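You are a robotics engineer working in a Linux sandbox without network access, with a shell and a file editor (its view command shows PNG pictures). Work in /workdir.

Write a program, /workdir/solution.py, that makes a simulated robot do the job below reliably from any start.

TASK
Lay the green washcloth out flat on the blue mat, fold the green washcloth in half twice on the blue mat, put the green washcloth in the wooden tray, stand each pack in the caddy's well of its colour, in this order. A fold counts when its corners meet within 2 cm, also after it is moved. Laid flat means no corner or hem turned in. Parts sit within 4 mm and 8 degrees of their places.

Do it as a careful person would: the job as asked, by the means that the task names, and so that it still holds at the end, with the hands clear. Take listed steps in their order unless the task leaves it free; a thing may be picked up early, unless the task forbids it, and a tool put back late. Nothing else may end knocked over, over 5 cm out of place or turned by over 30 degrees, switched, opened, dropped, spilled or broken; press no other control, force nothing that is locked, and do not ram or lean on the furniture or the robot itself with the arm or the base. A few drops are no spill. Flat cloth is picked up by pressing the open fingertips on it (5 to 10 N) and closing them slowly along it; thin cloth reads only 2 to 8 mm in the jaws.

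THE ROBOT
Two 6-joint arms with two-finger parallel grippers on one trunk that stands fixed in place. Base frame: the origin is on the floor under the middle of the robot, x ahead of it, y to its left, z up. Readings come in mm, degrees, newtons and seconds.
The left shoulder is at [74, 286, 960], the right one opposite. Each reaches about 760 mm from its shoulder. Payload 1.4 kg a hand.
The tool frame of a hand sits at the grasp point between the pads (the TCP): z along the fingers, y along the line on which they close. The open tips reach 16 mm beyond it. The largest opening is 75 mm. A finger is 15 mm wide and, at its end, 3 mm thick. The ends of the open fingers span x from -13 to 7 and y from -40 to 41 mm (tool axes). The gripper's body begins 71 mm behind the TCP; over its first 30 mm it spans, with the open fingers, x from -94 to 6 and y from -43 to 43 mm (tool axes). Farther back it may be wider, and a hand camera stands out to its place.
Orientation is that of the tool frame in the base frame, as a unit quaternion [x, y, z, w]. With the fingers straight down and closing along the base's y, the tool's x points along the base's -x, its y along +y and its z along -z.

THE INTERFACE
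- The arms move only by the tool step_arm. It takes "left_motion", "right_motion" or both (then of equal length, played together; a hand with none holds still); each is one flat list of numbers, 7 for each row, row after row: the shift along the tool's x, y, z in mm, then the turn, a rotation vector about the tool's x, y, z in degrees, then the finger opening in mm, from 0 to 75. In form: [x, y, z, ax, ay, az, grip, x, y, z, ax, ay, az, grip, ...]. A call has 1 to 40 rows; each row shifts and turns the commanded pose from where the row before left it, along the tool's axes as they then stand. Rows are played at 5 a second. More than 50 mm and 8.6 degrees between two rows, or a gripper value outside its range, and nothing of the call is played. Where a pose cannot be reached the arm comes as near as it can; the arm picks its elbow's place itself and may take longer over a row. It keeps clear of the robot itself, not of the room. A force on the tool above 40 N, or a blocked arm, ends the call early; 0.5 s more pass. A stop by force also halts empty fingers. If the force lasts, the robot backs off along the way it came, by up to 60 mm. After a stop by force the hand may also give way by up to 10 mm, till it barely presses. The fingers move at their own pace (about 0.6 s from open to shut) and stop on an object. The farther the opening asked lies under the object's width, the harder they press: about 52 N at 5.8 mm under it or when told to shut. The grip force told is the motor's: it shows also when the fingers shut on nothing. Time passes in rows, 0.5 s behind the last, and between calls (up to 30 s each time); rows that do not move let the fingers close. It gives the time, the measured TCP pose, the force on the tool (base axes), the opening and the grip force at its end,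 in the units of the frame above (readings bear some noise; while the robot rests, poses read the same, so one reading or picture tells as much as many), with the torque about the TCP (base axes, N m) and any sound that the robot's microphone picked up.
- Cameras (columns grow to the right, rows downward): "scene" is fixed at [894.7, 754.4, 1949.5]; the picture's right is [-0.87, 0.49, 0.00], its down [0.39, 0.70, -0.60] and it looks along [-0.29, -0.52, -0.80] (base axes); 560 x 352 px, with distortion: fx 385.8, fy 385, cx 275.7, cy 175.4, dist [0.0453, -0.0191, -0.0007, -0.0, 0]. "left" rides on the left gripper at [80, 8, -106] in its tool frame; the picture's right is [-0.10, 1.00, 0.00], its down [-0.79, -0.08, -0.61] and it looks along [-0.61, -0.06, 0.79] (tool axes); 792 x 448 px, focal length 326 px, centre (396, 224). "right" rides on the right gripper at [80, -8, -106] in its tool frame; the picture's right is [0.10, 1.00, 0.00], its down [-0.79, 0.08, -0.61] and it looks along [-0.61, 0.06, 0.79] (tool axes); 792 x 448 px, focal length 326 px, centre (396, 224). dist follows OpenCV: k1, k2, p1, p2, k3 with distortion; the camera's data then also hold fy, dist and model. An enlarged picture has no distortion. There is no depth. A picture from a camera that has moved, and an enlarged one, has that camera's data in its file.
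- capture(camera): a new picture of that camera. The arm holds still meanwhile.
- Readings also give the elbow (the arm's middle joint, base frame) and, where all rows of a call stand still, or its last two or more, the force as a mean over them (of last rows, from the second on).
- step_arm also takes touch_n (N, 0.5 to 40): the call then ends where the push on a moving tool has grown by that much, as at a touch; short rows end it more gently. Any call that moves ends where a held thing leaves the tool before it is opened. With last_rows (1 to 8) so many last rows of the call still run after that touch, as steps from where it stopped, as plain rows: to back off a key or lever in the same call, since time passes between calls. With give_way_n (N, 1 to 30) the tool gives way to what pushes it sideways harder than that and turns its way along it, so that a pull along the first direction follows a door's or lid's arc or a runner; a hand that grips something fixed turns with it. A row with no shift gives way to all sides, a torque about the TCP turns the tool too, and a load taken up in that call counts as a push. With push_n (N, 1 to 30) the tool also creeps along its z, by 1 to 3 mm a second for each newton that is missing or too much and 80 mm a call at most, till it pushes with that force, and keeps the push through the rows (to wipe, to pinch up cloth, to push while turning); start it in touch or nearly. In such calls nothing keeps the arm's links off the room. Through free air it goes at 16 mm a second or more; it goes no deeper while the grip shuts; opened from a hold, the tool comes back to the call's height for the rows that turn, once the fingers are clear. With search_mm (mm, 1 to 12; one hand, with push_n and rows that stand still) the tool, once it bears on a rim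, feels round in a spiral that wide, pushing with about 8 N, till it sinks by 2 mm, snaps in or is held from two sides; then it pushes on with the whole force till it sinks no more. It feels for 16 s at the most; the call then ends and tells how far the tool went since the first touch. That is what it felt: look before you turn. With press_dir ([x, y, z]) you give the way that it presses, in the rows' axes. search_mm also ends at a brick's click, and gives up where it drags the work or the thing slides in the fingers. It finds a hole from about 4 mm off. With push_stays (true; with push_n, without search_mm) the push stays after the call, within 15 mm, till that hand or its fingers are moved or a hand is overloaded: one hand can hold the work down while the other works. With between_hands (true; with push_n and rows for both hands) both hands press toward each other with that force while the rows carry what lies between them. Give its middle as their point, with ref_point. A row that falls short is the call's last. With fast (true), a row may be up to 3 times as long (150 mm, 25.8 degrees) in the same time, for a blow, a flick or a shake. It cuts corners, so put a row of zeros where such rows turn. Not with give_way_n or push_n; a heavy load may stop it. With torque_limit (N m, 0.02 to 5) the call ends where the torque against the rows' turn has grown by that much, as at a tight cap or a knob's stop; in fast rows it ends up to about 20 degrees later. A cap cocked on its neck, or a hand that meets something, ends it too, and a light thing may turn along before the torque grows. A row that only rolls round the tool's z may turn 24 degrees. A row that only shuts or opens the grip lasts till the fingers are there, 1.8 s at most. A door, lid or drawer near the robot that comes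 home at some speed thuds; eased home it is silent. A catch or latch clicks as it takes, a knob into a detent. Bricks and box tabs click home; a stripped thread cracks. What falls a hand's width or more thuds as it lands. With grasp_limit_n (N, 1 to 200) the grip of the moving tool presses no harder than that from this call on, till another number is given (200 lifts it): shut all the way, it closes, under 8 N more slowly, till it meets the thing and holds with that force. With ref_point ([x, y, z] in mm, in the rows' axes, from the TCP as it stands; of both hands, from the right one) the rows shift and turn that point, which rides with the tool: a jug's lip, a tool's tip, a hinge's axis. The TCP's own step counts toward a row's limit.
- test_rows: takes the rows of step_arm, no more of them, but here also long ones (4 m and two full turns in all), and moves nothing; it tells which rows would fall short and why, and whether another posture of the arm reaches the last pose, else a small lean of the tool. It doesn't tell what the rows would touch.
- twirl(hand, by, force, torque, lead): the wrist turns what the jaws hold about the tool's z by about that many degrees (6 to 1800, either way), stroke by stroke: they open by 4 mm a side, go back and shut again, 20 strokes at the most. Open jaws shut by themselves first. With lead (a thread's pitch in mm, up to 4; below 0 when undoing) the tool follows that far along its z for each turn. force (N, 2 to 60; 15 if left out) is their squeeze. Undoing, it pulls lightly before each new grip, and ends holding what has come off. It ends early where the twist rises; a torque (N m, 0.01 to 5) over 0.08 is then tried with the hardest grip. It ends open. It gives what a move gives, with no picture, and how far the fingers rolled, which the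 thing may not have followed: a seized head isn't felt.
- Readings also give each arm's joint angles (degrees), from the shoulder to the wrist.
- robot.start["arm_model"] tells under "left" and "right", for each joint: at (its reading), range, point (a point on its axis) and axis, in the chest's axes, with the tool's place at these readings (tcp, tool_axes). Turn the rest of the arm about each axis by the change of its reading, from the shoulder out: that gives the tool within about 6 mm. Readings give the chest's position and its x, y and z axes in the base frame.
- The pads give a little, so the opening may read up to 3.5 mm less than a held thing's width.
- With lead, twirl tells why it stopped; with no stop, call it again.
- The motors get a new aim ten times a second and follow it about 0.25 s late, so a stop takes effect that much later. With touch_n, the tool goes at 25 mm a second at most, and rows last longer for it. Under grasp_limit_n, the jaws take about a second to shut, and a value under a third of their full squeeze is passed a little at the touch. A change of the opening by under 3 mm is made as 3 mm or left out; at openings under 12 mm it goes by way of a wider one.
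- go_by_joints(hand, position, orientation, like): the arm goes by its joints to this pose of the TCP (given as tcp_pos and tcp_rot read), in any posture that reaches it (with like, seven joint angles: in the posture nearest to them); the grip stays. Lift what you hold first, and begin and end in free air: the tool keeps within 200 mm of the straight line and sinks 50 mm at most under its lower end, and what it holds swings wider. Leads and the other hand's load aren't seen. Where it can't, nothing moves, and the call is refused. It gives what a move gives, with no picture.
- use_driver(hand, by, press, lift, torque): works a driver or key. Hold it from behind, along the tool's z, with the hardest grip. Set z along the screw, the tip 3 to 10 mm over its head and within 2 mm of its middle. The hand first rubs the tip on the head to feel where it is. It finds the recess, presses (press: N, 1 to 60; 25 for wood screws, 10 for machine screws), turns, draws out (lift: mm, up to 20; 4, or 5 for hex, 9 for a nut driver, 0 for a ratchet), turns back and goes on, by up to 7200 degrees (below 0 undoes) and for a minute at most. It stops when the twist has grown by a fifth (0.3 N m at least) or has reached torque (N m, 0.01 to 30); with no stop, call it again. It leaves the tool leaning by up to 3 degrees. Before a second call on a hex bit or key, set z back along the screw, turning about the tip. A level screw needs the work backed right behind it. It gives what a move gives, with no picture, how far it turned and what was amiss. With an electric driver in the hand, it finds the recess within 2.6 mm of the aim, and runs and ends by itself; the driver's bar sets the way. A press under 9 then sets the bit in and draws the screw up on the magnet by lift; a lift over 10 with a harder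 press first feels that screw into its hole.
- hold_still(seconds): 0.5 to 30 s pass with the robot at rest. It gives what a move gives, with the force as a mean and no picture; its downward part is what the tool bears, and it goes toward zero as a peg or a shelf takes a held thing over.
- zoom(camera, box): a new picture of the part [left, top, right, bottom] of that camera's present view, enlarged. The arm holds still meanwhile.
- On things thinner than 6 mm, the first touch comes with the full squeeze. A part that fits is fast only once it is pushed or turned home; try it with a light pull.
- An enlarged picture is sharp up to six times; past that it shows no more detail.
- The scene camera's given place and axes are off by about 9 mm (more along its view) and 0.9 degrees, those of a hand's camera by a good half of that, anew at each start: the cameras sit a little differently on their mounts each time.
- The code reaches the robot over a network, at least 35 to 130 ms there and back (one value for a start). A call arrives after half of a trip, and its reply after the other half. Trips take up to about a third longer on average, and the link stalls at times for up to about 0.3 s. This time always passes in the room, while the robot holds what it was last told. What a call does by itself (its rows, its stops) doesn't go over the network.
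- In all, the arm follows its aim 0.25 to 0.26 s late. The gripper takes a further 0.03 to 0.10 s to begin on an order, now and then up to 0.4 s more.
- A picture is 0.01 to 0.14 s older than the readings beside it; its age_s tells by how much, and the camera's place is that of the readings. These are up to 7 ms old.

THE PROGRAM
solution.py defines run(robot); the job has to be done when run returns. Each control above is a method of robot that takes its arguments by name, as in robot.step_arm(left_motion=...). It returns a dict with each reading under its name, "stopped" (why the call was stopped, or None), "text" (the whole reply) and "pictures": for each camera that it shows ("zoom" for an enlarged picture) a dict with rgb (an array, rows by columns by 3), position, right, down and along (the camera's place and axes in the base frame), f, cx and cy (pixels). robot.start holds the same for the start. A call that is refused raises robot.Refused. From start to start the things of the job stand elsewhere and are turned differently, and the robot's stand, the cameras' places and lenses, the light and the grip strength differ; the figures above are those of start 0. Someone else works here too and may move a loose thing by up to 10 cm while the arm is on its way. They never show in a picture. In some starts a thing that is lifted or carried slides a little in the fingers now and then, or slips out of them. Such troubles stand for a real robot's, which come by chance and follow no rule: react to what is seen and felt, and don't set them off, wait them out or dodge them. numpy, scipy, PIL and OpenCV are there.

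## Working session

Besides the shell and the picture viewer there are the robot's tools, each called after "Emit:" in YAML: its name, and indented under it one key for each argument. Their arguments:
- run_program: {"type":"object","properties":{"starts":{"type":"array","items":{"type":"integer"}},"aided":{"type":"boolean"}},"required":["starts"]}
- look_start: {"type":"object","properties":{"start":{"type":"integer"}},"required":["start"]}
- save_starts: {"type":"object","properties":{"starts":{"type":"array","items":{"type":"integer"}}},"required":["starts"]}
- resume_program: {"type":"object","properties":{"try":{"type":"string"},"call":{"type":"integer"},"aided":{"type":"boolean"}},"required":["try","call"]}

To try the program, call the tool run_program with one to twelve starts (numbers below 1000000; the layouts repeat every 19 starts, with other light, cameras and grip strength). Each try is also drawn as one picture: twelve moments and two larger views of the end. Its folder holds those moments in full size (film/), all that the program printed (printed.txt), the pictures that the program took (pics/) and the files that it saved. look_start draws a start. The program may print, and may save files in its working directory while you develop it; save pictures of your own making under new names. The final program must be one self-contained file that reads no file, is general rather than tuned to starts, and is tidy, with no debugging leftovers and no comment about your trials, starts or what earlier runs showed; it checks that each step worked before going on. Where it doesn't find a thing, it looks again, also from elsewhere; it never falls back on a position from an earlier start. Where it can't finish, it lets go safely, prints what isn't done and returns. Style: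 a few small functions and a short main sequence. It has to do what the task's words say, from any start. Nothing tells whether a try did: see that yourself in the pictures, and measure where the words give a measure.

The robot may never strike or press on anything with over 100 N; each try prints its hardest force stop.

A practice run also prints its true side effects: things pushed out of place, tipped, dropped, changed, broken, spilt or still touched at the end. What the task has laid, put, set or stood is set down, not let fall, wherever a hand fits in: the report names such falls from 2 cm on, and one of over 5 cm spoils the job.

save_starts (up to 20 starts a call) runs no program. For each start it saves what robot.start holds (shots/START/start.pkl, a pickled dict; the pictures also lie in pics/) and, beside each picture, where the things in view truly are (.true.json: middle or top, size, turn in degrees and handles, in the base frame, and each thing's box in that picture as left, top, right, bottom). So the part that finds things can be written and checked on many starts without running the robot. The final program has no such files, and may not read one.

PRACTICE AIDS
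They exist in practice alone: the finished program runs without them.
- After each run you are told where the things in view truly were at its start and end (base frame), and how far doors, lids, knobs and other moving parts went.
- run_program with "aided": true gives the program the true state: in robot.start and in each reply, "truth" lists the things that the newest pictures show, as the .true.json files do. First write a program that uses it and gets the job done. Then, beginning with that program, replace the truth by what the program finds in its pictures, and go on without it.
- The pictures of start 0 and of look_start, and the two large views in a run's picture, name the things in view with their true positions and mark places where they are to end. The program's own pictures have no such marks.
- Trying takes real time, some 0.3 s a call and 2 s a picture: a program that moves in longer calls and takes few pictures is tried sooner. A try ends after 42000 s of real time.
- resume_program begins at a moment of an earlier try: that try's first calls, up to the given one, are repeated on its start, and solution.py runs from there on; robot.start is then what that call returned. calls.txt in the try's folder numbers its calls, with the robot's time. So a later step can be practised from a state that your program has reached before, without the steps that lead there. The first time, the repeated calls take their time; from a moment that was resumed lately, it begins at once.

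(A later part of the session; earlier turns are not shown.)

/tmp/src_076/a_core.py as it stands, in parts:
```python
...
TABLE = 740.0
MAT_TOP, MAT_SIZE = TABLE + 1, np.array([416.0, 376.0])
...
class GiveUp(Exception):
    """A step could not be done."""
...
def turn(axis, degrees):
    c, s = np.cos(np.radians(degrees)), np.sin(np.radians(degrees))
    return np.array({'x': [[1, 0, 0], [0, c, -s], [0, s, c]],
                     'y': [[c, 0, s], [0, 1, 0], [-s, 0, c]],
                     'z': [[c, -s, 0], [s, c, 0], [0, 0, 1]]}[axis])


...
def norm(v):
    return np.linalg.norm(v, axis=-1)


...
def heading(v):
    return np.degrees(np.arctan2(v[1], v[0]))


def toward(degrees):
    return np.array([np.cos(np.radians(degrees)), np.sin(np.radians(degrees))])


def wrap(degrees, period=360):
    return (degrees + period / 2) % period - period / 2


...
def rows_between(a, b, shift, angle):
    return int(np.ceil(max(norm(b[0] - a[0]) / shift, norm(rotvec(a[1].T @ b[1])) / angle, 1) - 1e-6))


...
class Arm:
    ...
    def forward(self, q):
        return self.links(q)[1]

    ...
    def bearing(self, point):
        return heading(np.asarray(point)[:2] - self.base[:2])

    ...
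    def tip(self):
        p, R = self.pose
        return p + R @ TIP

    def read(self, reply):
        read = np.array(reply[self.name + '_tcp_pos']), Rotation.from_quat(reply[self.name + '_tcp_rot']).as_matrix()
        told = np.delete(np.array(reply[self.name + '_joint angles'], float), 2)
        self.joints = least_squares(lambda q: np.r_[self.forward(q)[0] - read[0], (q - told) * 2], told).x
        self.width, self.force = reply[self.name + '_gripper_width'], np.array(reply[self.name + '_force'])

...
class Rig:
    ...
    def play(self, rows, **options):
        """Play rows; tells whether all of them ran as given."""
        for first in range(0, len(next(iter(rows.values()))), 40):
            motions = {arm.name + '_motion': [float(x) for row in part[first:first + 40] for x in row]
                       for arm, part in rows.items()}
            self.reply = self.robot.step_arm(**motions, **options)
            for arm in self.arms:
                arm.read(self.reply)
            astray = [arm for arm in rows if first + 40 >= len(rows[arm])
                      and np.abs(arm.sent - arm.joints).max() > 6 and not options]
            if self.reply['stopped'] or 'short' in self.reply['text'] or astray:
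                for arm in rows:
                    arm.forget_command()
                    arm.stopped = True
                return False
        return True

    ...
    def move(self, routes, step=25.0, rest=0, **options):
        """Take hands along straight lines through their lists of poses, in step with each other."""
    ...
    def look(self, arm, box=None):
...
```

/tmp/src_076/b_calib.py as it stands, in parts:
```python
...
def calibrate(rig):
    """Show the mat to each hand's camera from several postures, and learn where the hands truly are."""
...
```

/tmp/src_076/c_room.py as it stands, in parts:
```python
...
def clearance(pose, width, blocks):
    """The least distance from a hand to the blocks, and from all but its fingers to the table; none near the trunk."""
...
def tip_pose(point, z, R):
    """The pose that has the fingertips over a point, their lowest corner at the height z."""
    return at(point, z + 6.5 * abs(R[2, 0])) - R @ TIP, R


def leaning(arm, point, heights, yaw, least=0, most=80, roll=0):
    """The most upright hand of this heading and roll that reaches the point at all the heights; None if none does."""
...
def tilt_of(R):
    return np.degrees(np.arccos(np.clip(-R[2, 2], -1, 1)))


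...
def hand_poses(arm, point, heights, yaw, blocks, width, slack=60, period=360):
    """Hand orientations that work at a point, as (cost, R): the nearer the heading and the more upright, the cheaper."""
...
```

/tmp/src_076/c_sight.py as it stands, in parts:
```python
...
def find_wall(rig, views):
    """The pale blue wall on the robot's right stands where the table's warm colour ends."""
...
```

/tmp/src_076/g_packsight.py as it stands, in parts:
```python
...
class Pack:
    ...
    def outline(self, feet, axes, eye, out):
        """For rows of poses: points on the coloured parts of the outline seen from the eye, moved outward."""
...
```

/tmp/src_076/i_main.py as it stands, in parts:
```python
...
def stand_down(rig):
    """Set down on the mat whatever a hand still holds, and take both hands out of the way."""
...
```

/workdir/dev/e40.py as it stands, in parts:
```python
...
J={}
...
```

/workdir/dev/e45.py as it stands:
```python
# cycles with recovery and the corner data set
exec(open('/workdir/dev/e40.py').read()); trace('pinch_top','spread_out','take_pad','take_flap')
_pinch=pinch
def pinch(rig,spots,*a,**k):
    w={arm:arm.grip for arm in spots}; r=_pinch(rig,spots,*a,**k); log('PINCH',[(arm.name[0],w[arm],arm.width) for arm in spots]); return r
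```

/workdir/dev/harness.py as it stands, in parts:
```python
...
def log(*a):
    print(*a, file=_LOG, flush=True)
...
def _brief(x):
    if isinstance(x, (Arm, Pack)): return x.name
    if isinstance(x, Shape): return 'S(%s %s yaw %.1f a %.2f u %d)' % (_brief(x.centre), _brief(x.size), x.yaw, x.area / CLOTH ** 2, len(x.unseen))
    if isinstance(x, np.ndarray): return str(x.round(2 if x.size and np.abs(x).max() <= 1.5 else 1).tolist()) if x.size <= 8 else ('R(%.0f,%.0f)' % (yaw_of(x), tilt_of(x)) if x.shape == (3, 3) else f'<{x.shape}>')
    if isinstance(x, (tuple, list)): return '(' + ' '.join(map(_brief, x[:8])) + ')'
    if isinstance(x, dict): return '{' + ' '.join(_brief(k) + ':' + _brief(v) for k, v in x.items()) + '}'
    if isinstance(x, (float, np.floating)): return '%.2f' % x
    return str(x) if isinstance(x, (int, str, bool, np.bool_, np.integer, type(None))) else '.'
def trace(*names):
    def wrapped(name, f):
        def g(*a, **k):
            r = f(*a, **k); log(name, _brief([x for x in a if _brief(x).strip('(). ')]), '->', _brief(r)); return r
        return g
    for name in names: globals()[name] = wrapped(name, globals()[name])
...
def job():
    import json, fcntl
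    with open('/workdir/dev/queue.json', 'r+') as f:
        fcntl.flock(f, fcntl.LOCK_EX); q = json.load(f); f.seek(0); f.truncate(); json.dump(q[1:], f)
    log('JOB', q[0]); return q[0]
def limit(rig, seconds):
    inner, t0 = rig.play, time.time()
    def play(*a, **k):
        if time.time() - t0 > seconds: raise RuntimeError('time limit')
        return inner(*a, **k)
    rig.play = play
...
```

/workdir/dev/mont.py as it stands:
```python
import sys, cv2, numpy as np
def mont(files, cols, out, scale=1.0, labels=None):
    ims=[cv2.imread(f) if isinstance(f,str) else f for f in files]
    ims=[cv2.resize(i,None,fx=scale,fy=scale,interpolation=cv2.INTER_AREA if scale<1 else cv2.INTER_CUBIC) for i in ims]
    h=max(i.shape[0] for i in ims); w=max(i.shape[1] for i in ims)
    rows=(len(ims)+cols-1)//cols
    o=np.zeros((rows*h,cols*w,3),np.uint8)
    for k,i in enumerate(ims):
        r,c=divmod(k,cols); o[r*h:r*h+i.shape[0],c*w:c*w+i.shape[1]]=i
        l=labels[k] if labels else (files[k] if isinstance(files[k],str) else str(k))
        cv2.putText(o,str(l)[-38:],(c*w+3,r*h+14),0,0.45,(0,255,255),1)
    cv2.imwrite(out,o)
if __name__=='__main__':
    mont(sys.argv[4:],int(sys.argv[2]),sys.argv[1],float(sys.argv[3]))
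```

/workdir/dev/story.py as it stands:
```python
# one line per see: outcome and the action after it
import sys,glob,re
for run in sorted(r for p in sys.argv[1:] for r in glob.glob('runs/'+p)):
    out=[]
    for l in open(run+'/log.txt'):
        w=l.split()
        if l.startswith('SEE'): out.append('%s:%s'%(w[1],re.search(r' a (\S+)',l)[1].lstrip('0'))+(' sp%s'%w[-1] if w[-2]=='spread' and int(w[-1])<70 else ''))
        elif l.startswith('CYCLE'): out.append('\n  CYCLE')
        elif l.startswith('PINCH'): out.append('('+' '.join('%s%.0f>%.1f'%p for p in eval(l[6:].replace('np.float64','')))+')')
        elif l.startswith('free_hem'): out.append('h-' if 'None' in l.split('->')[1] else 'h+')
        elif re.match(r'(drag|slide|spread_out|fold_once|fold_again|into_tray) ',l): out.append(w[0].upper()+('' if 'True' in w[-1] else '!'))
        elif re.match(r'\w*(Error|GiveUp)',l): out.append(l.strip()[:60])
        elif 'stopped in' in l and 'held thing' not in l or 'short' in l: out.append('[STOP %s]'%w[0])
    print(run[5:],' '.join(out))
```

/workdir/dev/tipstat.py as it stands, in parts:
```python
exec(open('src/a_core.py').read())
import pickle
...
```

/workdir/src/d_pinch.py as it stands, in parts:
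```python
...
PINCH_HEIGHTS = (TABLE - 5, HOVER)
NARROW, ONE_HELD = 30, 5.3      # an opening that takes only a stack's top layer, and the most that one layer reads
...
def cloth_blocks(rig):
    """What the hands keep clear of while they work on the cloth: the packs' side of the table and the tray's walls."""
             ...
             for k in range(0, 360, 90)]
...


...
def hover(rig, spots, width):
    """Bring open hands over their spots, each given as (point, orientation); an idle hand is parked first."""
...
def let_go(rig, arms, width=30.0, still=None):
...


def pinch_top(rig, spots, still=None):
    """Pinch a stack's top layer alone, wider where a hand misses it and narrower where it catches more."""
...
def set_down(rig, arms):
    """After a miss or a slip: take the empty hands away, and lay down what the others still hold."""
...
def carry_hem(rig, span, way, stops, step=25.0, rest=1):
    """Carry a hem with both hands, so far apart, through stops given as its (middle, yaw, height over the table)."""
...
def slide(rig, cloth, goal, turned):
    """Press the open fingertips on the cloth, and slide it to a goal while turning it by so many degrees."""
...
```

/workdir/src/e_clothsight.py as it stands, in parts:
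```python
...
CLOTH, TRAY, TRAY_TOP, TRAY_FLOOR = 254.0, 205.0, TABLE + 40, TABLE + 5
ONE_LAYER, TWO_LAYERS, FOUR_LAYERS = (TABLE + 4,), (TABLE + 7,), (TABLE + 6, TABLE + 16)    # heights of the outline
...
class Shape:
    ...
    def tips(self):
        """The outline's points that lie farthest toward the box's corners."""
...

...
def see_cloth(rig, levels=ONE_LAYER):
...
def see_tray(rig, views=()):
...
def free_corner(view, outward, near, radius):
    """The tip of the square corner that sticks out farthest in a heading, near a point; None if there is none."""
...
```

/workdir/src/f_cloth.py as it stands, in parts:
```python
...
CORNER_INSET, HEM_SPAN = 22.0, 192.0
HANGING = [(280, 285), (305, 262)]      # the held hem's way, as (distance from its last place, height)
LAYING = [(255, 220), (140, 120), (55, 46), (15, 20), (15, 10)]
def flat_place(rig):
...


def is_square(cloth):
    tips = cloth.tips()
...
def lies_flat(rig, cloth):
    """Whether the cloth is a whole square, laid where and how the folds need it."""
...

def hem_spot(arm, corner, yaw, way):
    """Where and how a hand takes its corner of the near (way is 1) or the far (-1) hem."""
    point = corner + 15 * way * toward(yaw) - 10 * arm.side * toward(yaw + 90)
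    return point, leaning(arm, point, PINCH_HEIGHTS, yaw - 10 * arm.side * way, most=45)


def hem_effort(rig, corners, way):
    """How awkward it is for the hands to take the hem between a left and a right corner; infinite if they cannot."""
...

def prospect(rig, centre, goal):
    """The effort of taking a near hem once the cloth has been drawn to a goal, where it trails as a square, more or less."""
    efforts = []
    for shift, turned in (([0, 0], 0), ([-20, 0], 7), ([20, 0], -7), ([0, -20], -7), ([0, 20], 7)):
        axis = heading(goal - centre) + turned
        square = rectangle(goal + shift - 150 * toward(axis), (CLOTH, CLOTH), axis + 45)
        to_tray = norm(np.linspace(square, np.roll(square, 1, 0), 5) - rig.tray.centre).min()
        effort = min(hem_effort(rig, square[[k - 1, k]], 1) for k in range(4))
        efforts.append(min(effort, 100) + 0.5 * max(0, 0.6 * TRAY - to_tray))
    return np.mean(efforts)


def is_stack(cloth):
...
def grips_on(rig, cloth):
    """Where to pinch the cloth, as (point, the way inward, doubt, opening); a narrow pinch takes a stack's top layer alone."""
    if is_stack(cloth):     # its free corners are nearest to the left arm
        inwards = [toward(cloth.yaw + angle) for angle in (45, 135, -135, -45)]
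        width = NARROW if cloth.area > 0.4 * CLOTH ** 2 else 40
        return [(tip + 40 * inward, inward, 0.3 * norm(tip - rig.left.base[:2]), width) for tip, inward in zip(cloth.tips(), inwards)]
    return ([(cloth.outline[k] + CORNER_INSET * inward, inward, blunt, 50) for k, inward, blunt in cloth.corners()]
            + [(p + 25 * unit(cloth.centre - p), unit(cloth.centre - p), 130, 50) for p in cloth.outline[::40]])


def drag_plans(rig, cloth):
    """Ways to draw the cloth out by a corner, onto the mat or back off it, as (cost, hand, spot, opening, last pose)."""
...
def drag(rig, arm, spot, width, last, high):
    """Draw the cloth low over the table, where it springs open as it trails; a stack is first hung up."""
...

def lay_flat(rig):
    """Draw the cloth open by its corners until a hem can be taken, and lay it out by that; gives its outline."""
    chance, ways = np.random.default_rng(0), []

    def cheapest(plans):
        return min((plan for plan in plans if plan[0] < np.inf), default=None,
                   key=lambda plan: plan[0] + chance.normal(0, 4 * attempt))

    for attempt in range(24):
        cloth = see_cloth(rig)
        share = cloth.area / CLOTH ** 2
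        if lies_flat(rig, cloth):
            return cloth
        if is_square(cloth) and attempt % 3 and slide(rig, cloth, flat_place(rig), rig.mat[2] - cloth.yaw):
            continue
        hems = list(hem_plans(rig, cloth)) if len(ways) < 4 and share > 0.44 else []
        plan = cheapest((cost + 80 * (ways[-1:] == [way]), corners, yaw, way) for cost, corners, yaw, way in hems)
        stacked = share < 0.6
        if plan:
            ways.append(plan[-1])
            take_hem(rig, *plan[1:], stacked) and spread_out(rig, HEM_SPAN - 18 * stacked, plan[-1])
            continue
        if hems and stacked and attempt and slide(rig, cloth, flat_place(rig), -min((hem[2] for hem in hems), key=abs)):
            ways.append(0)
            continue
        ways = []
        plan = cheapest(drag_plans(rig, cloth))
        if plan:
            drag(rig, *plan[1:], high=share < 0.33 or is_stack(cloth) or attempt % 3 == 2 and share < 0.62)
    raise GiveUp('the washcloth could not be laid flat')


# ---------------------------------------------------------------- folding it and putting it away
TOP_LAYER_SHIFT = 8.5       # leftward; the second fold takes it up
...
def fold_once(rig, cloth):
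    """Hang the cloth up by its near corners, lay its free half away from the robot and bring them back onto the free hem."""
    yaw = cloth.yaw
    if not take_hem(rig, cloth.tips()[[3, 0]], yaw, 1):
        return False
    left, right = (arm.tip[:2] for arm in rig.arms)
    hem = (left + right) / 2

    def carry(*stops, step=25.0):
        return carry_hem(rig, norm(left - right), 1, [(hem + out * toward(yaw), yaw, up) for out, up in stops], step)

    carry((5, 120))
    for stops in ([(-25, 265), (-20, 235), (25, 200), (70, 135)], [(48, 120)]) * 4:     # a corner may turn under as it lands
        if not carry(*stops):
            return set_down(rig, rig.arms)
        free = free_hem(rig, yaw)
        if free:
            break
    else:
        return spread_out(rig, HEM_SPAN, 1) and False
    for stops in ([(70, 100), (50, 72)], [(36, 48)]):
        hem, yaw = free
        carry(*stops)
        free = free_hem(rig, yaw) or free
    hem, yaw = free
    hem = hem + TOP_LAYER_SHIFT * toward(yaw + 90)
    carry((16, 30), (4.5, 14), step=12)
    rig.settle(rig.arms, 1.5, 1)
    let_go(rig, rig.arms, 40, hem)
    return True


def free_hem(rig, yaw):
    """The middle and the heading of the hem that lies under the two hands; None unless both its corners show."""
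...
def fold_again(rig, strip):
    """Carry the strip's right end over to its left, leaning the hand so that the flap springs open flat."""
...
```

```bash
cd /workdir && for s in 14 9 12 4; do awk '/CHECKPOINT fold_once1/,/^SEE/' runs/082_start$s/log.txt | grep -E '^(free_hem|take_hem|TRUE|SEE)' | cut -c1-175; done; python3 dev/mont.py /tmp/a.png 8 0.5 runs/082_start14/t_0[4-9].png runs/082_start14/t_1[0-7].png runs/082_start9/t_0[45].png runs/082_start9/t_1[3-9].png runs/082_start9/t_2*.png runs/082_start12/t_0[89].png runs/082_start12/t_1[0-7].png runs/082_start4/t_0[89].png runs/082_start4/t_1[0-8].png
```

```text
take_hem ([[338.3, 137.9], [332.5, -113.2]] -1.60 1) -> True
free_hem (-1.60) -> None
free_hem (-1.60) -> ([356.7, 11.0] -0.02)
free_hem (-0.02) -> ([356.7, 10.7] 0.89)
free_hem (0.89) -> ([356.9, 10.8] 0.95)
TRUE fold_once [[352, 147, 759], [383, 136, 744], [374, -116, 744], [348, -101, 761]] mid [397.  18. 749.] open 0.45 top 764.0 spread 264
SEE 4 S([401.2, 16.3] [114.9, 269.6] yaw 1.0 a 0.45 u 0) views 3 lack 9.3 fill 0.938 [[352, 147], [383, 136], [374, -116], [348, -101]] [759.0, 744.0, 744.0, 761.0] 0.45 sprea
take_hem ([[378.7, 2.3], [381.6, -246.9]] 0.84 1) -> True
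free_hem (0.84) -> None
free_hem (0.84) -> ([414.4, -116.6] -4.04)
free_hem (-4.04) -> ([415.6, -117.0] -5.33)
free_hem (-5.33) -> ([415.8, -117.8] -5.23)
TRUE fold_once [[420, 16, 767], [446, 9, 743], [409, -242, 744], [396, -227, 762]] mid [ 451. -111.  749.] open 0.46 top 767.0 spread 258
SEE 4 S([457.5, -120.8] [128.8, 272.0] yaw -2.9 a 0.49 u 0) views 2 lack 14.6 fill 0.910 [[420, 16], [446, 9], [409, -242], [396, -227]] [767.0, 743.0, 744.0, 762.0] 0.46 spre
take_hem ([[283.9, 97.2], [287.6, -149.9]] -0.59 1) -> True
free_hem (-0.59) -> None
free_hem (-0.59) -> None
free_hem (-0.59) -> ([326.5, -9.1] -3.73)
free_hem (-3.73) -> ([326.9, -8.2] -3.17)
free_hem (-3.17) -> ([326.9, -8.3] -3.19)
TRUE fold_once [[327, 121, 751], [323, 118, 745], [312, -135, 744], [308, -120, 749]] mid [380.  -7. 748.] open 0.52 top 763.0 spread 256
SEE 4 S([381.8, -6.5] [132.3, 266.6] yaw -3.1 a 0.51 u 0) views 4 lack 9.7 fill 0.938 [[327, 121], [323, 118], [312, -135], [308, -120]] [751.0, 745.0, 744.0, 749.0] 0.52 spre
take_hem ([[287.2, 133.9], [316.0, -108.0]] 7.03 1) -> True
free_hem (7.03) -> ([341.8, 27.0] 1.08)
free_hem (1.08) -> ([340.6, 27.0] 0.28)
free_hem (0.28) -> ([340.4, 26.4] 0.06)
TRUE fold_once [[338, -99, 744], [334, -83, 750], [331, 160, 749], [329, 155, 744]] mid [395.  34. 748.] open 0.5 top 763.0 spread 259
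SEE 4 S([396.1, 28.0] [130.2, 265.9] yaw 2.0 a 0.50 u 0) views 1 lack 13.6 fill 0.936 [[338, -99], [334, -83], [331, 160], [329, 155]] [744.0, 750.0, 749.0, 744.0] 0.5 spread 
```

View /tmp/a.png

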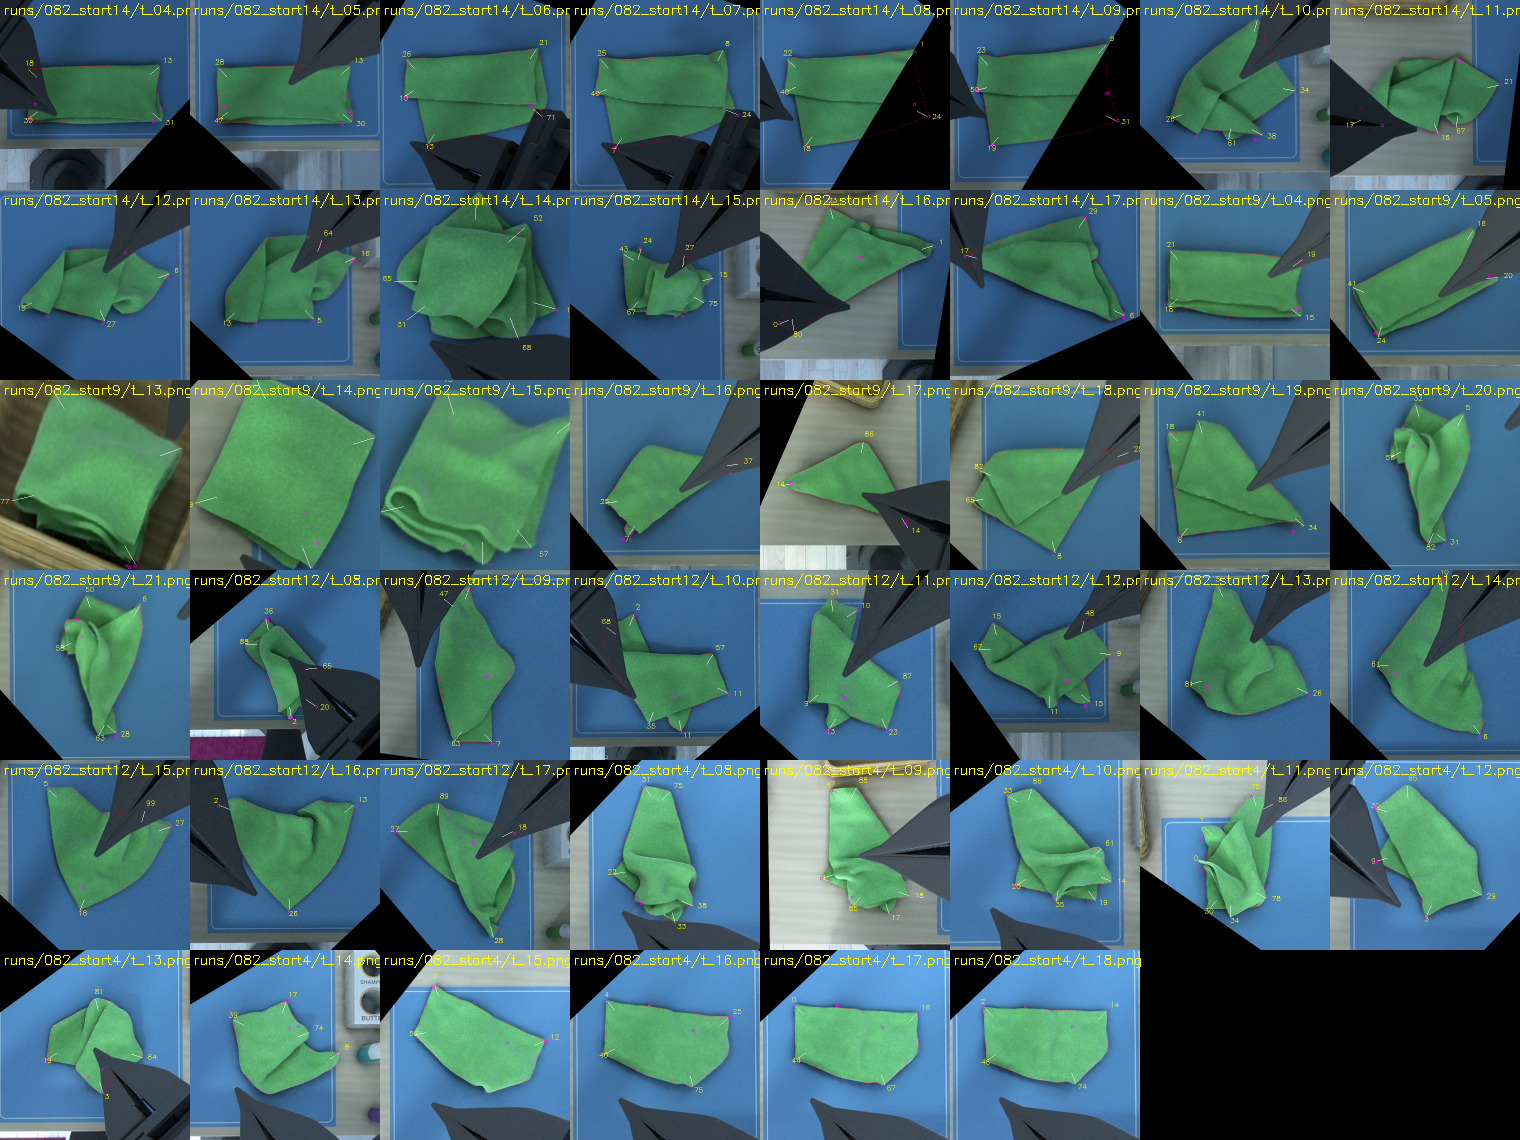

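```bash
cd /workdir
for s in 12 9 4; do grep -B7 -E '^(spread_out|drag).*False' runs/082_start$s/log.txt | grep -E '^  #|^spread|^drag|^PINCH' | sed -E "s/ rt=[0-9.]+//; s/ F\[[^]]*\]//g; s/\.[0-9],/,/g" | cut -c1-210; echo; done; grep -hE '#218|#227' runs/082_start4/log.txt | cut -c1-300;  grep -hE '#394' runs/082_start9/log.txt | cut -c1-330
```

```text
  #392 t=866.3 step_arm 13  l:[297, 375, 996.4] w30.1
  #393 t=867.1 go_by_joints  {'hand': 'right', 'position': [584.6450428018953, -111.89756021788934, 972.2188344688308], 'orientation': [-0.08927323199220003, 0.9566092015542832, 0.06868708629181763, 0.268721435
  #394 t=871.5 step_arm 19  r:[345, -124, 777.4] w3.5
  #395 t=873.6 step_arm 5  r:[345, -125, 777.4] w29.7
  #396 t=875.6 step_arm 7  r:[347, -127, 868.2] w29.7
  #397 t=878.6 step_arm 12  r:[297, -386, 999.4] w29.7
spread_out (174.00 1) -> False

  #294 t=498.8 step_arm 10  l:[695, 152, 993.3] w5.3
  #295 t=499.6 go_by_joints  {'hand': 'left', 'position': [695.4851195638869, 152.41354438890912, 993.3148355920355], 'orientation': [0.18407787285528232, 0.8747116724167642, -0.06876191011286113, 0.44301989411
  #296 t=504.8 step_arm 23  l:[431, -35, 782.2] w5.3
  #297 t=506.8 step_arm 5  l:[431, -34, 783.8] w30.0
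  #298 t=508.8 step_arm 7  l:[427, -33, 865.3] w30.0
  #299 t=513.2 step_arm 19  l:[312, 385, 1005.2] w30.0
drag (left ([695, 150.4] R(-21,42)) 40 ([409, -148, 785.2] R(-1,27))) -> False
  #410 t=784.9 step_arm 19  l:[313, 386, 1006.8] w30.4
  #411 t=785.7 go_by_joints  {'hand': 'right', 'position': [674.4826731070027, -204.89542246203857, 931.8845572215583], 'orientation': [-0.057641465893022825, 0.9286013231660238, 0.027451110584727677, 0.3655454
  #412 t=789.6 step_arm 17  r:[430, -127, 776.9] w3.6
  #413 t=791.4 step_arm 5  r:[429, -128, 777.1] w30.4
  #414 t=793.4 step_arm 7  r:[430, -128, 868.2] w30.4
  #415 t=796.6 step_arm 13  r:[306, -383, 1002.1] w30.4
spread_out (174.00 1) -> False
  #428 t=833.4 step_arm 4  r:[660, -187, 786.4] w0.7
PINCH [('r', 50, 0.7)]
  #429 t=835.0 step_arm 5  r:[662, -186, 791.6] w29.7
  #430 t=836.9 step_arm 6  r:[660, -188, 865.1] w29.7
  #431 t=840.6 step_arm 16  r:[307, -383, 1004.3] w29.7
drag (right ([651, -196.5] R(-26,36)) 50 ([417, -238, 784.0] R(-26,0))) -> False

  #227 t=446.4 step_arm 10  r:[294, 295, 821.7] w4.8 right hand out of reach, approached as far as the arm can: row 2 (row 2: the arm would meet the other arm; short by 9.0 mm and 0.0 degrees)
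  #228 t=447.2 go_by_joints  {'hand': 'right', 'position': [294.6791584095976, 295.79246926213216, 821.7065986632683], 'orientation': [-0.5491250248938601, 0.7667820299423269, 0.1915176914586647, 0.271713082959
  #229 t=452.4 step_arm 23  r:[359, -107, 775.2] w4.2
  #230 t=458.9 step_arm 5  r:[357, -108, 775.6] w30.4
  #231 t=460.9 step_arm 7  r:[358, -110, 867.4] w30.4
  #232 t=464.1 step_arm 13  r:[302, -389, 1008.2] w30.4
drag (right ([300, 272.4] R(71,33)) 50 ([509, -116, 784.0] R(-254,0))) -> False
  #304 t=696.5 step_arm 14  r:[611, 65, 804.8] w3.8
  #305 t=697.3 go_by_joints  {'hand': 'right', 'position': [611.0781811951364, 65.69342168777852, 804.8218400630612], 'orientation': [-0.5967076424103732, 0.6715583242165146, 0.2393223065083636, 0.3683398434490
  #306 t=702.0 step_arm 21  r:[358, -106, 774.8] w3.8
  #307 t=703.8 step_arm 5  r:[357, -107, 774.8] w30.1
  #308 t=705.8 step_arm 7  r:[359, -111, 867.6] w30.1
  #309 t=708.9 step_arm 13  r:[303, -389, 1007.1] w30.1
drag (right ([350, 70.7] R(-235,0)) 50 ([597, 52, 783.5] R(80,48))) -> False

  #218 t=427.7 rt=4.7 step_arm 31  r:[308.0, 289.4, 862.0] F[2.1, 0.9, -0.1] w49.6 right hand out of reach, approached as far as the arm can: row 29 (row 29: the arm would meet the other arm; short by 9.0 mm and 1.0 degrees)
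  #227 t=446.4 rt=4.0 step_arm 10  r:[294.7, 295.8, 821.7] F[-0.9, -0.2, -0.5] w4.8 right hand out of reach, approached as far as the arm can: row 2 (row 2: the arm would meet the other arm; short by 9.0 mm and 0.0 degrees)
  #394 t=749.9 rt=12.8 step_arm 13  l:[430.0, -60.3, 764.1] F[-0.5, 2.3, 6.4] w2.0 r:[439.8, -200.3, 760.9] F[1.3, -1.5, 6.5] w4.0 left hand out of reach, approached as far as the arm can: row 12 (row 12: the arm would meet the other arm; short by 19.0 mm and 2.0 degrees)
```

```bash
cd /workdir && f(){ grep -E "^  #($2) " runs/082_start$1/log.txt | sed -E "s/ rt=[0-9.]+//; s/\.[0-9],/,/g" | cut -c1-250; }; f 12 '38[4-9]'; echo; f 9 '29[1-3]'; echo; f 9 '40[3-6]'; echo; f 4 '30[3-4]'; grep -E '^take_hem' runs/082_start12/log.txt | tail -1;  grep -E '^take_hem' runs/082_start9/log.txt | tail -1
```

```text
  #384 t=845.1 step_arm 13  l:[509, 86, 759.8] F[2, 0, 4.4] w3.8 r:[354, 1, 764.7] F[-1, -2, 4.3] w3.5
  #385 t=846.5 step_arm 4  l:[513, 91, 770.1] F[-0, 0, 0.2] w3.5 r:[353, 7, 773.4] F[-0, -0, -0.9] w3.5
  #386 t=853.1 step_arm 29  l:[586, 77, 944.8] F[2, -1, 0.6] w3.5 r:[584, -111, 972.2] F[1, 0, 0.5] w3.5
  #387 t=853.9 go_by_joints  {'hand': 'left', 'position': [586.4285351366947, 77.09242302017464, 944.777897468233], 'orientation': [0.07233478775339837, 0.9609364222147546, -0.09404773606844141, 0.25004778399773636]}
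  #388 t=858.0 step_arm 17  l:[426, 22, 814.8] F[4, -4, 7.7] w3.5
  #389 t=860.2 step_arm 5  l:[349, 80, 774.5] F[0, 0, 0.4] w30.1

  #291 t=490.1 step_arm 1  l:[718, 145, 789.5] F[-4, 1, 3.4] w39.9
  #292 t=494.6 step_arm 13  l:[721, 145, 790.7] F[-1, 0, 3.3] w5.6
  #293 t=496.2 step_arm 5  l:[729, 146, 795.6] F[0, 0, 2.9] w5.3

  #403 t=765.1 step_arm 2  l:[430, -60, 765.4] F[1, -1, 4.0] w4.0
  #404 t=771.3 step_arm 27  l:[675, -33, 910.1] F[0, -0, 1.6] w3.6 r:[674, -204, 931.9] F[0, 0, -0.2] w3.6
  #405 t=772.1 go_by_joints  {'hand': 'left', 'position': [675.1024704162616, -33.41162729679184, 910.0907055755324], 'orientation': [0.0845807272726529, 0.8673512224247232, -0.18489169258483457, 0.4542719664974742]}
  #406 t=776.1 step_arm 17  l:[485, -78, 808.0] F[7, -5, 3.3] w3.6

  #303 t=693.1 step_arm 1  r:[355, 98, 788.5] F[1, 0, -0.1] w4.5
  #304 t=696.5 step_arm 14  r:[611, 65, 804.8] F[1, 1, -0.4] w3.8
take_hem ([[527.4, 116.8], [317.9, -23.3]] -56.24 1 True) -> True
take_hem ([[402.3, -11.6], [425.3, -256.8]] 5.34 1 True) -> True
```

```bash
cd /workdir && python3 - <<'E'
import glob,re
for run in sorted(glob.glob('runs/07[3-6]*')+glob.glob('runs/064*')+glob.glob('runs/082*')+glob.glob('runs/052*')):
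    try: L=[l for l in open(run+'/log.txt') if l.startswith('  #')]
    except: continue
    out=[]
    for i,l in enumerate(L):
        if 'go_by_joints' in l and not any(w in ' '.join(L[max(0,i-14):i]) for w in ('stopped','short')): out.append(re.sub(r' F\[.*?\]| t=\S+ rt=\S+|\.\d','',L[i-1].strip())[:70])
    if out: print(run[5:],out)
E
grep -n "386\|387" runs/082_start12/calls.txt | cut -c1-400 | head -4; ls runs/082_start12 | grep -v 'png\|pkl'
```

```text
064_start12 ['#217 step_arm 7  r:[584, -435, 924] w39']
064_start7 ['#259 step_arm 7  r:[625, -315, 921] w44']
075_start4 ['#446 step_arm 10  r:[416, 91, 1014] w3']
075_start7 ['#404 step_arm 36  l:[636, 121, 947] w3 r:[625, -84, 948] w4', '#408 step_arm 7  l:[382, 129, 870] w30', '#410 step_arm 12  l:[289, 379, 995] w30']
082_start12 ['#386 step_arm 29  l:[586, 77, 944] w3 r:[584, -111, 972] w3', '#390 step_arm 7  l:[352, 84, 872] w30', '#392 step_arm 13  l:[297, 375, 996] w30']
082_start4 ['#304 step_arm 14  r:[611, 65, 804] w3']
082_start9 ['#294 step_arm 10  l:[695, 152, 993] w5', '#408 step_arm 6  l:[423, -29, 856] w30', '#410 step_arm 19  l:[313, 386, 1006] w30']
386:386 853.1 s step_arm
387:387 853.9 s go_by_joints
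calls.txt
film
log.txt
pics
printed.txt
solution.py
```

```bash
cd /workdir && python3 - <<'E'
def sub(f,a,b):
    s=open(f).read(); assert s.count(a)==1,(f,a,s.count(a)); open(f,'w').write(s.replace(a,b))
def cut(f,a,b,new):
    s=open(f).read(); i=s.index(a); j=s.index(b,i); open(f,'w').write(s[:i]+new+s[j:])
F='src/f_cloth.py'
sub('src/a_core.py','''            astray = [arm for arm in rows if first + 40 >= len(rows[arm])
                      and np.abs(arm.sent - arm.joints).max() > 6 and not options]
''','''            astray = [arm for arm in rows if first + 40 >= len(rows[arm]) and not options
                      and rows_between(arm.forward(arm.sent), arm.forward(arm.joints), 35, 8) > 1]
''')
cut(F,"def hem_spot(arm","def prospect(",'''def both_hands(rig, points, way, width):
    """How awkward it is for the hands to pinch a left and a right point, infinite if they cannot, and their spots."""
    yaw = heading(points[0] - points[1]) - 90
    effort, spots = abs(yaw) / 3, {}
    if abs(yaw) > 62 or points[:, 0].min() < rig.mat[0] - MAT_SIZE[0] / 2 - 15:
        return np.inf, None
    for arm, point in zip(rig.arms, points):
        R = leaning(arm, point, PINCH_HEIGHTS, yaw - 10 * arm.side * way, most=45)
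        if R is None or clearance(tip_pose(point, TABLE, R), width, cloth_blocks(rig)) < 9:
            return np.inf, None
        effort, spots[arm] = effort + 0.6 * tilt_of(R), (point, R)
    return effort, spots


def hem_spots(rig, corners, way):
    """The same for the corners of the near (way is 1) or the far (-1) hem."""
    yaw = heading(corners[0] - corners[1]) - 90
    return both_hands(rig, corners + 15 * way * toward(yaw) + np.outer([-10, 10], toward(yaw + 90)), way, 48)


def hem_doubt(cloth, first, last):
    """How unlike a whole hem the outline is from one of its corners to another; infinite if it cannot be one."""
    (i, _, blunt), (j, _, blunter) = first, last
    hem = np.roll(cloth.outline, -i, 0)[:(j - i) % len(cloth.outline) + 1]
    axes = turn('z', heading(hem[-1] - hem[0]))[:2, :2]
    chord, bow = norm(hem[-1] - hem[0]), np.abs((hem - hem[0]) @ axes[:, 1]).max()
    sticks_out = np.abs((cloth.outline - (hem[0] + hem[-1]) / 2) @ axes[:, 0]).max() - CLOTH / 2
    if 236 < 2 * len(hem) < 285 and chord > 220 and bow < 30 and sticks_out < 32 and max(blunt, blunter) < 70:
        return blunt + blunter + bow + 2 * max(0, sticks_out - 8)
    return np.inf


def hem_plans(rig, cloth):
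    """Hems that lie open along the outline, as (cost, their left and right corner, way)."""
    for first, last in itertools.permutations(cloth.corners(), 2):
        doubt, corners = hem_doubt(cloth, first, last), cloth.outline[[first[0], last[0]]]
        way = 1 if corners[0, 1] > corners[1, 1] else -1
        if doubt < np.inf:
            yield doubt + hem_spots(rig, corners[::way], way)[0], corners[::way], way


def take_hem(rig, corners, way):
    """Pinch both corners of a hem after a close look at each; tells whether both hands hold."""
    yaw, spots = heading(corners[0] - corners[1]) - 90, hem_spots(rig, corners, way)[1]
    if spots is None:
        return False
    hover(rig, spots, 48)
    for arm, corner in zip(rig.arms, corners):
        seen = free_corner(rig.look(arm), yaw + arm.side * (90 + 45 * way), corner, 45)
        if seen is not None:
            spots[arm] = spots[arm][0] + seen - corner, spots[arm][1]
    return pinch(rig, spots, corners.mean(0)) or set_down(rig, rig.arms)


def hang_up(rig, span, way, place, stops=(), rest=6):
    """Lift what both hands hold to over a place, turning it square to the mat."""
    left, right = (arm.tip[:2] for arm in rig.arms)
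    start, turned, yaw = (left + right) / 2, heading(left - right) - 90, rig.mat[2]
    lift = [(start + (place - start) * part, turned + wrap(yaw - turned) * part, 70 + 215 * part) for part in np.linspace(0, 1, 5)]
    return carry_hem(rig, span, way, lift + list(stops), rest=rest)


def spread_out(rig, way, span=HEM_SPAN, hanging=False):
    """Let the cloth hang still from both hands, and lay it on the mat by drawing it after them."""
    trail, yaw = way * toward(rig.mat[2]), rig.mat[2]
    hem = flat_place(rig) - trail * CLOTH / 2 + toward(yaw + 90) * max(0, span - HEM_SPAN) / 2
    hang, lay = ([(hem + trail * out, yaw, up) for out, up in stops] for stops in (HANGING, LAYING))
    hung = carry_hem(rig, span, way, hang, rest=6) if hanging else hang_up(rig, span, way, hem + 150 * trail, hang)
    if not (hung and carry_hem(rig, span, way, lay, 30)):
        return set_down(rig, rig.arms)
    let_go(rig, rig.arms, 40, hem)
    return True


def stretch_plans(rig, cloth):
    """Pairs of far-apart corners to stretch a folded cloth by, as (cost, left and right point, spots or None)."""
    for first, last in itertools.combinations(cloth.corners(), 2):
        points = np.array(sorted((cloth.outline[k] + 34 * inward for k, inward, _ in (first, last)), key=lambda p: -p[1]))
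        if norm(points[0] - points[1]) > 168:
            doubt = min(hem_doubt(cloth, first, last), hem_doubt(cloth, last, first),
                        170 + first[2] + last[2] - 0.3 * norm(points[0] - points[1]))
            effort, spots = both_hands(rig, points, 1, NARROW)
            yield doubt + min(effort, 70), points, spots


def stretch(rig, spots):
    """Take the top layer at two spots, pull it taut in the air, shake it out and lay it down."""
    hover(rig, spots, NARROW)
    if not pinch_top(rig, spots):
        return set_down(rig, rig.arms)
    span, yaw = norm(rig.left.tip - rig.right.tip), rig.mat[2]
    place = np.array([370, flat_place(rig)[1] + 25])
    held = hang_up(rig, span, 1, place, rest=2)
    while held and span < 310 and (rig.right.force - rig.left.force)[:2] @ toward(yaw + 90) < 10:
        span += 15
        held = carry_hem(rig, span, 1, [(place, yaw, 285)], rest=2)
    span = max(168, span - 15)
    shake = [(place + side * toward(yaw), yaw, 285) for side in (40, -40) * 4]
    return held and carry_hem(rig, span, 1, shake, 44) and spread_out(rig, 1, span, True) or set_down(rig, rig.arms)


''')
sub(F,"min(hem_effort(rig, square[[k - 1, k]], 1) for k in range(4))","min(hem_spots(rig, square[[k - 1, k]], 1)[0] for k in range(4))")
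sub(F,'''        width = NARROW if cloth.area > 0.4 * CLOTH ** 2 else 40
        return [(tip + 40 * inward, inward, 0.3 * norm(tip - rig.left.base[:2]), width) for''','''        return [(tip + 38 * inward, inward, 0.3 * norm(tip - rig.left.base[:2]), NARROW) for''')
cut(F,"def lay_flat(rig):","    raise GiveUp('the washcloth could not be laid flat')",'''def lay_flat(rig):
    """Draw or stretch the cloth open until a hem can be taken, and lay it out by that; gives its outline."""
    chance, tried = np.random.default_rng(0), []

    def cheapest(plans):
        return min((plan for plan in plans if plan[0] < np.inf), default=None,
                   key=lambda plan: plan[0] + chance.normal(0, 4 * len(tried)))

    while len(tried) < 30:
        cloth = see_cloth(rig)
        share, slid = cloth.area / CLOTH ** 2, tried[-1:] == ['slide']
        if lies_flat(rig, cloth):
            return cloth
        hems = hem_plans(rig, cloth) if share > 0.6 and not set(tried[-3:]) <= {1, -1} or len(tried) < 3 and share > 0.6 else ()
        hem = cheapest((cost + 80 * (tried[-1:] == [way]), corners, way) for cost, corners, way in hems)
        pairs = stretch_plans(rig, cloth) if (tried or is_stack(cloth)) and tried[-3:] != ['stretch'] * 3 else ()
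        pair = cheapest(plan for plan in pairs if plan[-1] or not slid)
        if is_square(cloth) and not slid and slide(rig, cloth, flat_place(rig), rig.mat[2] - cloth.yaw):
            tried.append('slide')
        elif hem:
            tried.append(hem[-1])
            take_hem(rig, *hem[1:]) and spread_out(rig, hem[-1])
        elif pair and pair[-1]:
            tried.append('stretch')
            stretch(rig, pair[-1])
        elif pair and slide(rig, cloth, flat_place(rig), wrap(90 - heading(pair[1][0] - pair[1][1]), 180)):
            tried.append('slide')
        else:
            tried.append('drag')
            plan = cheapest(drag_plans(rig, cloth))
            plan and drag(rig, *plan[1:], high=len(tried) > 1 and share < 0.6 or is_stack(cloth))
''')
sub(F,"take_hem(rig, cloth.tips()[[3, 0]], yaw, 1)","take_hem(rig, cloth.tips()[[3, 0]], 1)")
cut(F,"    carry((5, 120))\n","    hem = hem + TOP_LAYER_SHIFT",'''    carry((5, 120))
    landing = [(-25, 270), (-20, 240), (30, 195), (95, 135), (110, 100), (90, 82)]
    for stops in (landing, [(72, 70)], [(58, 63)]) * 4:     # a corner may turn under as it lands
        if not carry(*stops):
            return set_down(rig, rig.arms)
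        free = free_hem(rig, yaw)
        if free:
            break
    else:
        return spread_out(rig, 1) and False
    hem, yaw = free
    carry((36, 48))
    hem, yaw = free_hem(rig, yaw) or free
''')
sub(F,"(30, 195), (95, 135), (110, 100), (90, 82)]","(35, 197), (105, 135), (115, 100), (92, 82)]")
E
cat > dev/e46.py <<'E'
# cycles: lay flat, then make a mess of a JOB-given kind
exec(open('/workdir/dev/e45.py').read()); trace('stretch','hang_up')
def scramble(rig,cloth,rng):
    for _ in range(20):
        arm=rig.arms[rng.integers(2)]; p=cloth.centre+rng.uniform(-105,105,2); R=hand_poses(arm,p,PINCH_HEIGHTS,arm.bearing(p),cloth_blocks(rig),56,45,180)
        if R: break
    R=R[0][1]; hover(rig,{arm:(p,R)},56); pinch(rig,{arm:(p,R)}); q=flat_place(rig)+rng.uniform(-40,40,2)
    rig.move({arm:[tip_pose(q,TABLE+260,R),tip_pose(q+rng.uniform(-60,60,2),TABLE+35,R)]}); let_go(rig,[arm])
def run(robot):
    rig=start(robot); J.update(job()); limit(rig,J['limit']+300); t0=time.time(); rng=np.random.default_rng(J.get('seed',0))
    try:
        views=calibrate(rig); find_wall(rig,views); T=rig.robot.truth
        rig.off=rig.mat[:2]-np.array(T['blue mat']['top'][:2]); see_tray(rig,views); log('MAT',rig.mat,'TRAY',_brief(rig.tray))
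        cloth=lay_flat(rig)
        for kind in J['kinds']:
            if time.time()-t0>J['limit']: break
            log('CYCLE',kind)
            if kind=='heap': scramble(rig,cloth,rng)
            elif fold_once(rig,cloth) and kind=='pad':
                for _ in range(3):
                    if fold_again(rig,see_cloth(rig,TWO_LAYERS)): break
            cloth=lay_flat(rig)
        stand_down(rig); print('done')
    except Exception as e:
        log(traceback.format_exc()); print('EXC',e)
E
sed -i 's/(drag|slide|spread_out|/(drag|slide|stretch|spread_out|/; s/out.append(.\\n  CYCLE.)/out.append("\\n  "+l.strip())/' dev/story.py
dev/build.sh dev/e46.py; python3 dev/undef.py; python3 -c "
import json; json.dump([dict(limit=1500,seed=k,kinds=kinds) for k,kinds in enumerate((['pad','strip','heap','pad'],['strip','pad','heap','pad'],['heap','pad','strip','heap'],['pad','heap','strip','pad']))],open('dev/queue.json','w'))"
```

```text
built
undefined: {'J'}
unused: ['side_view']
```

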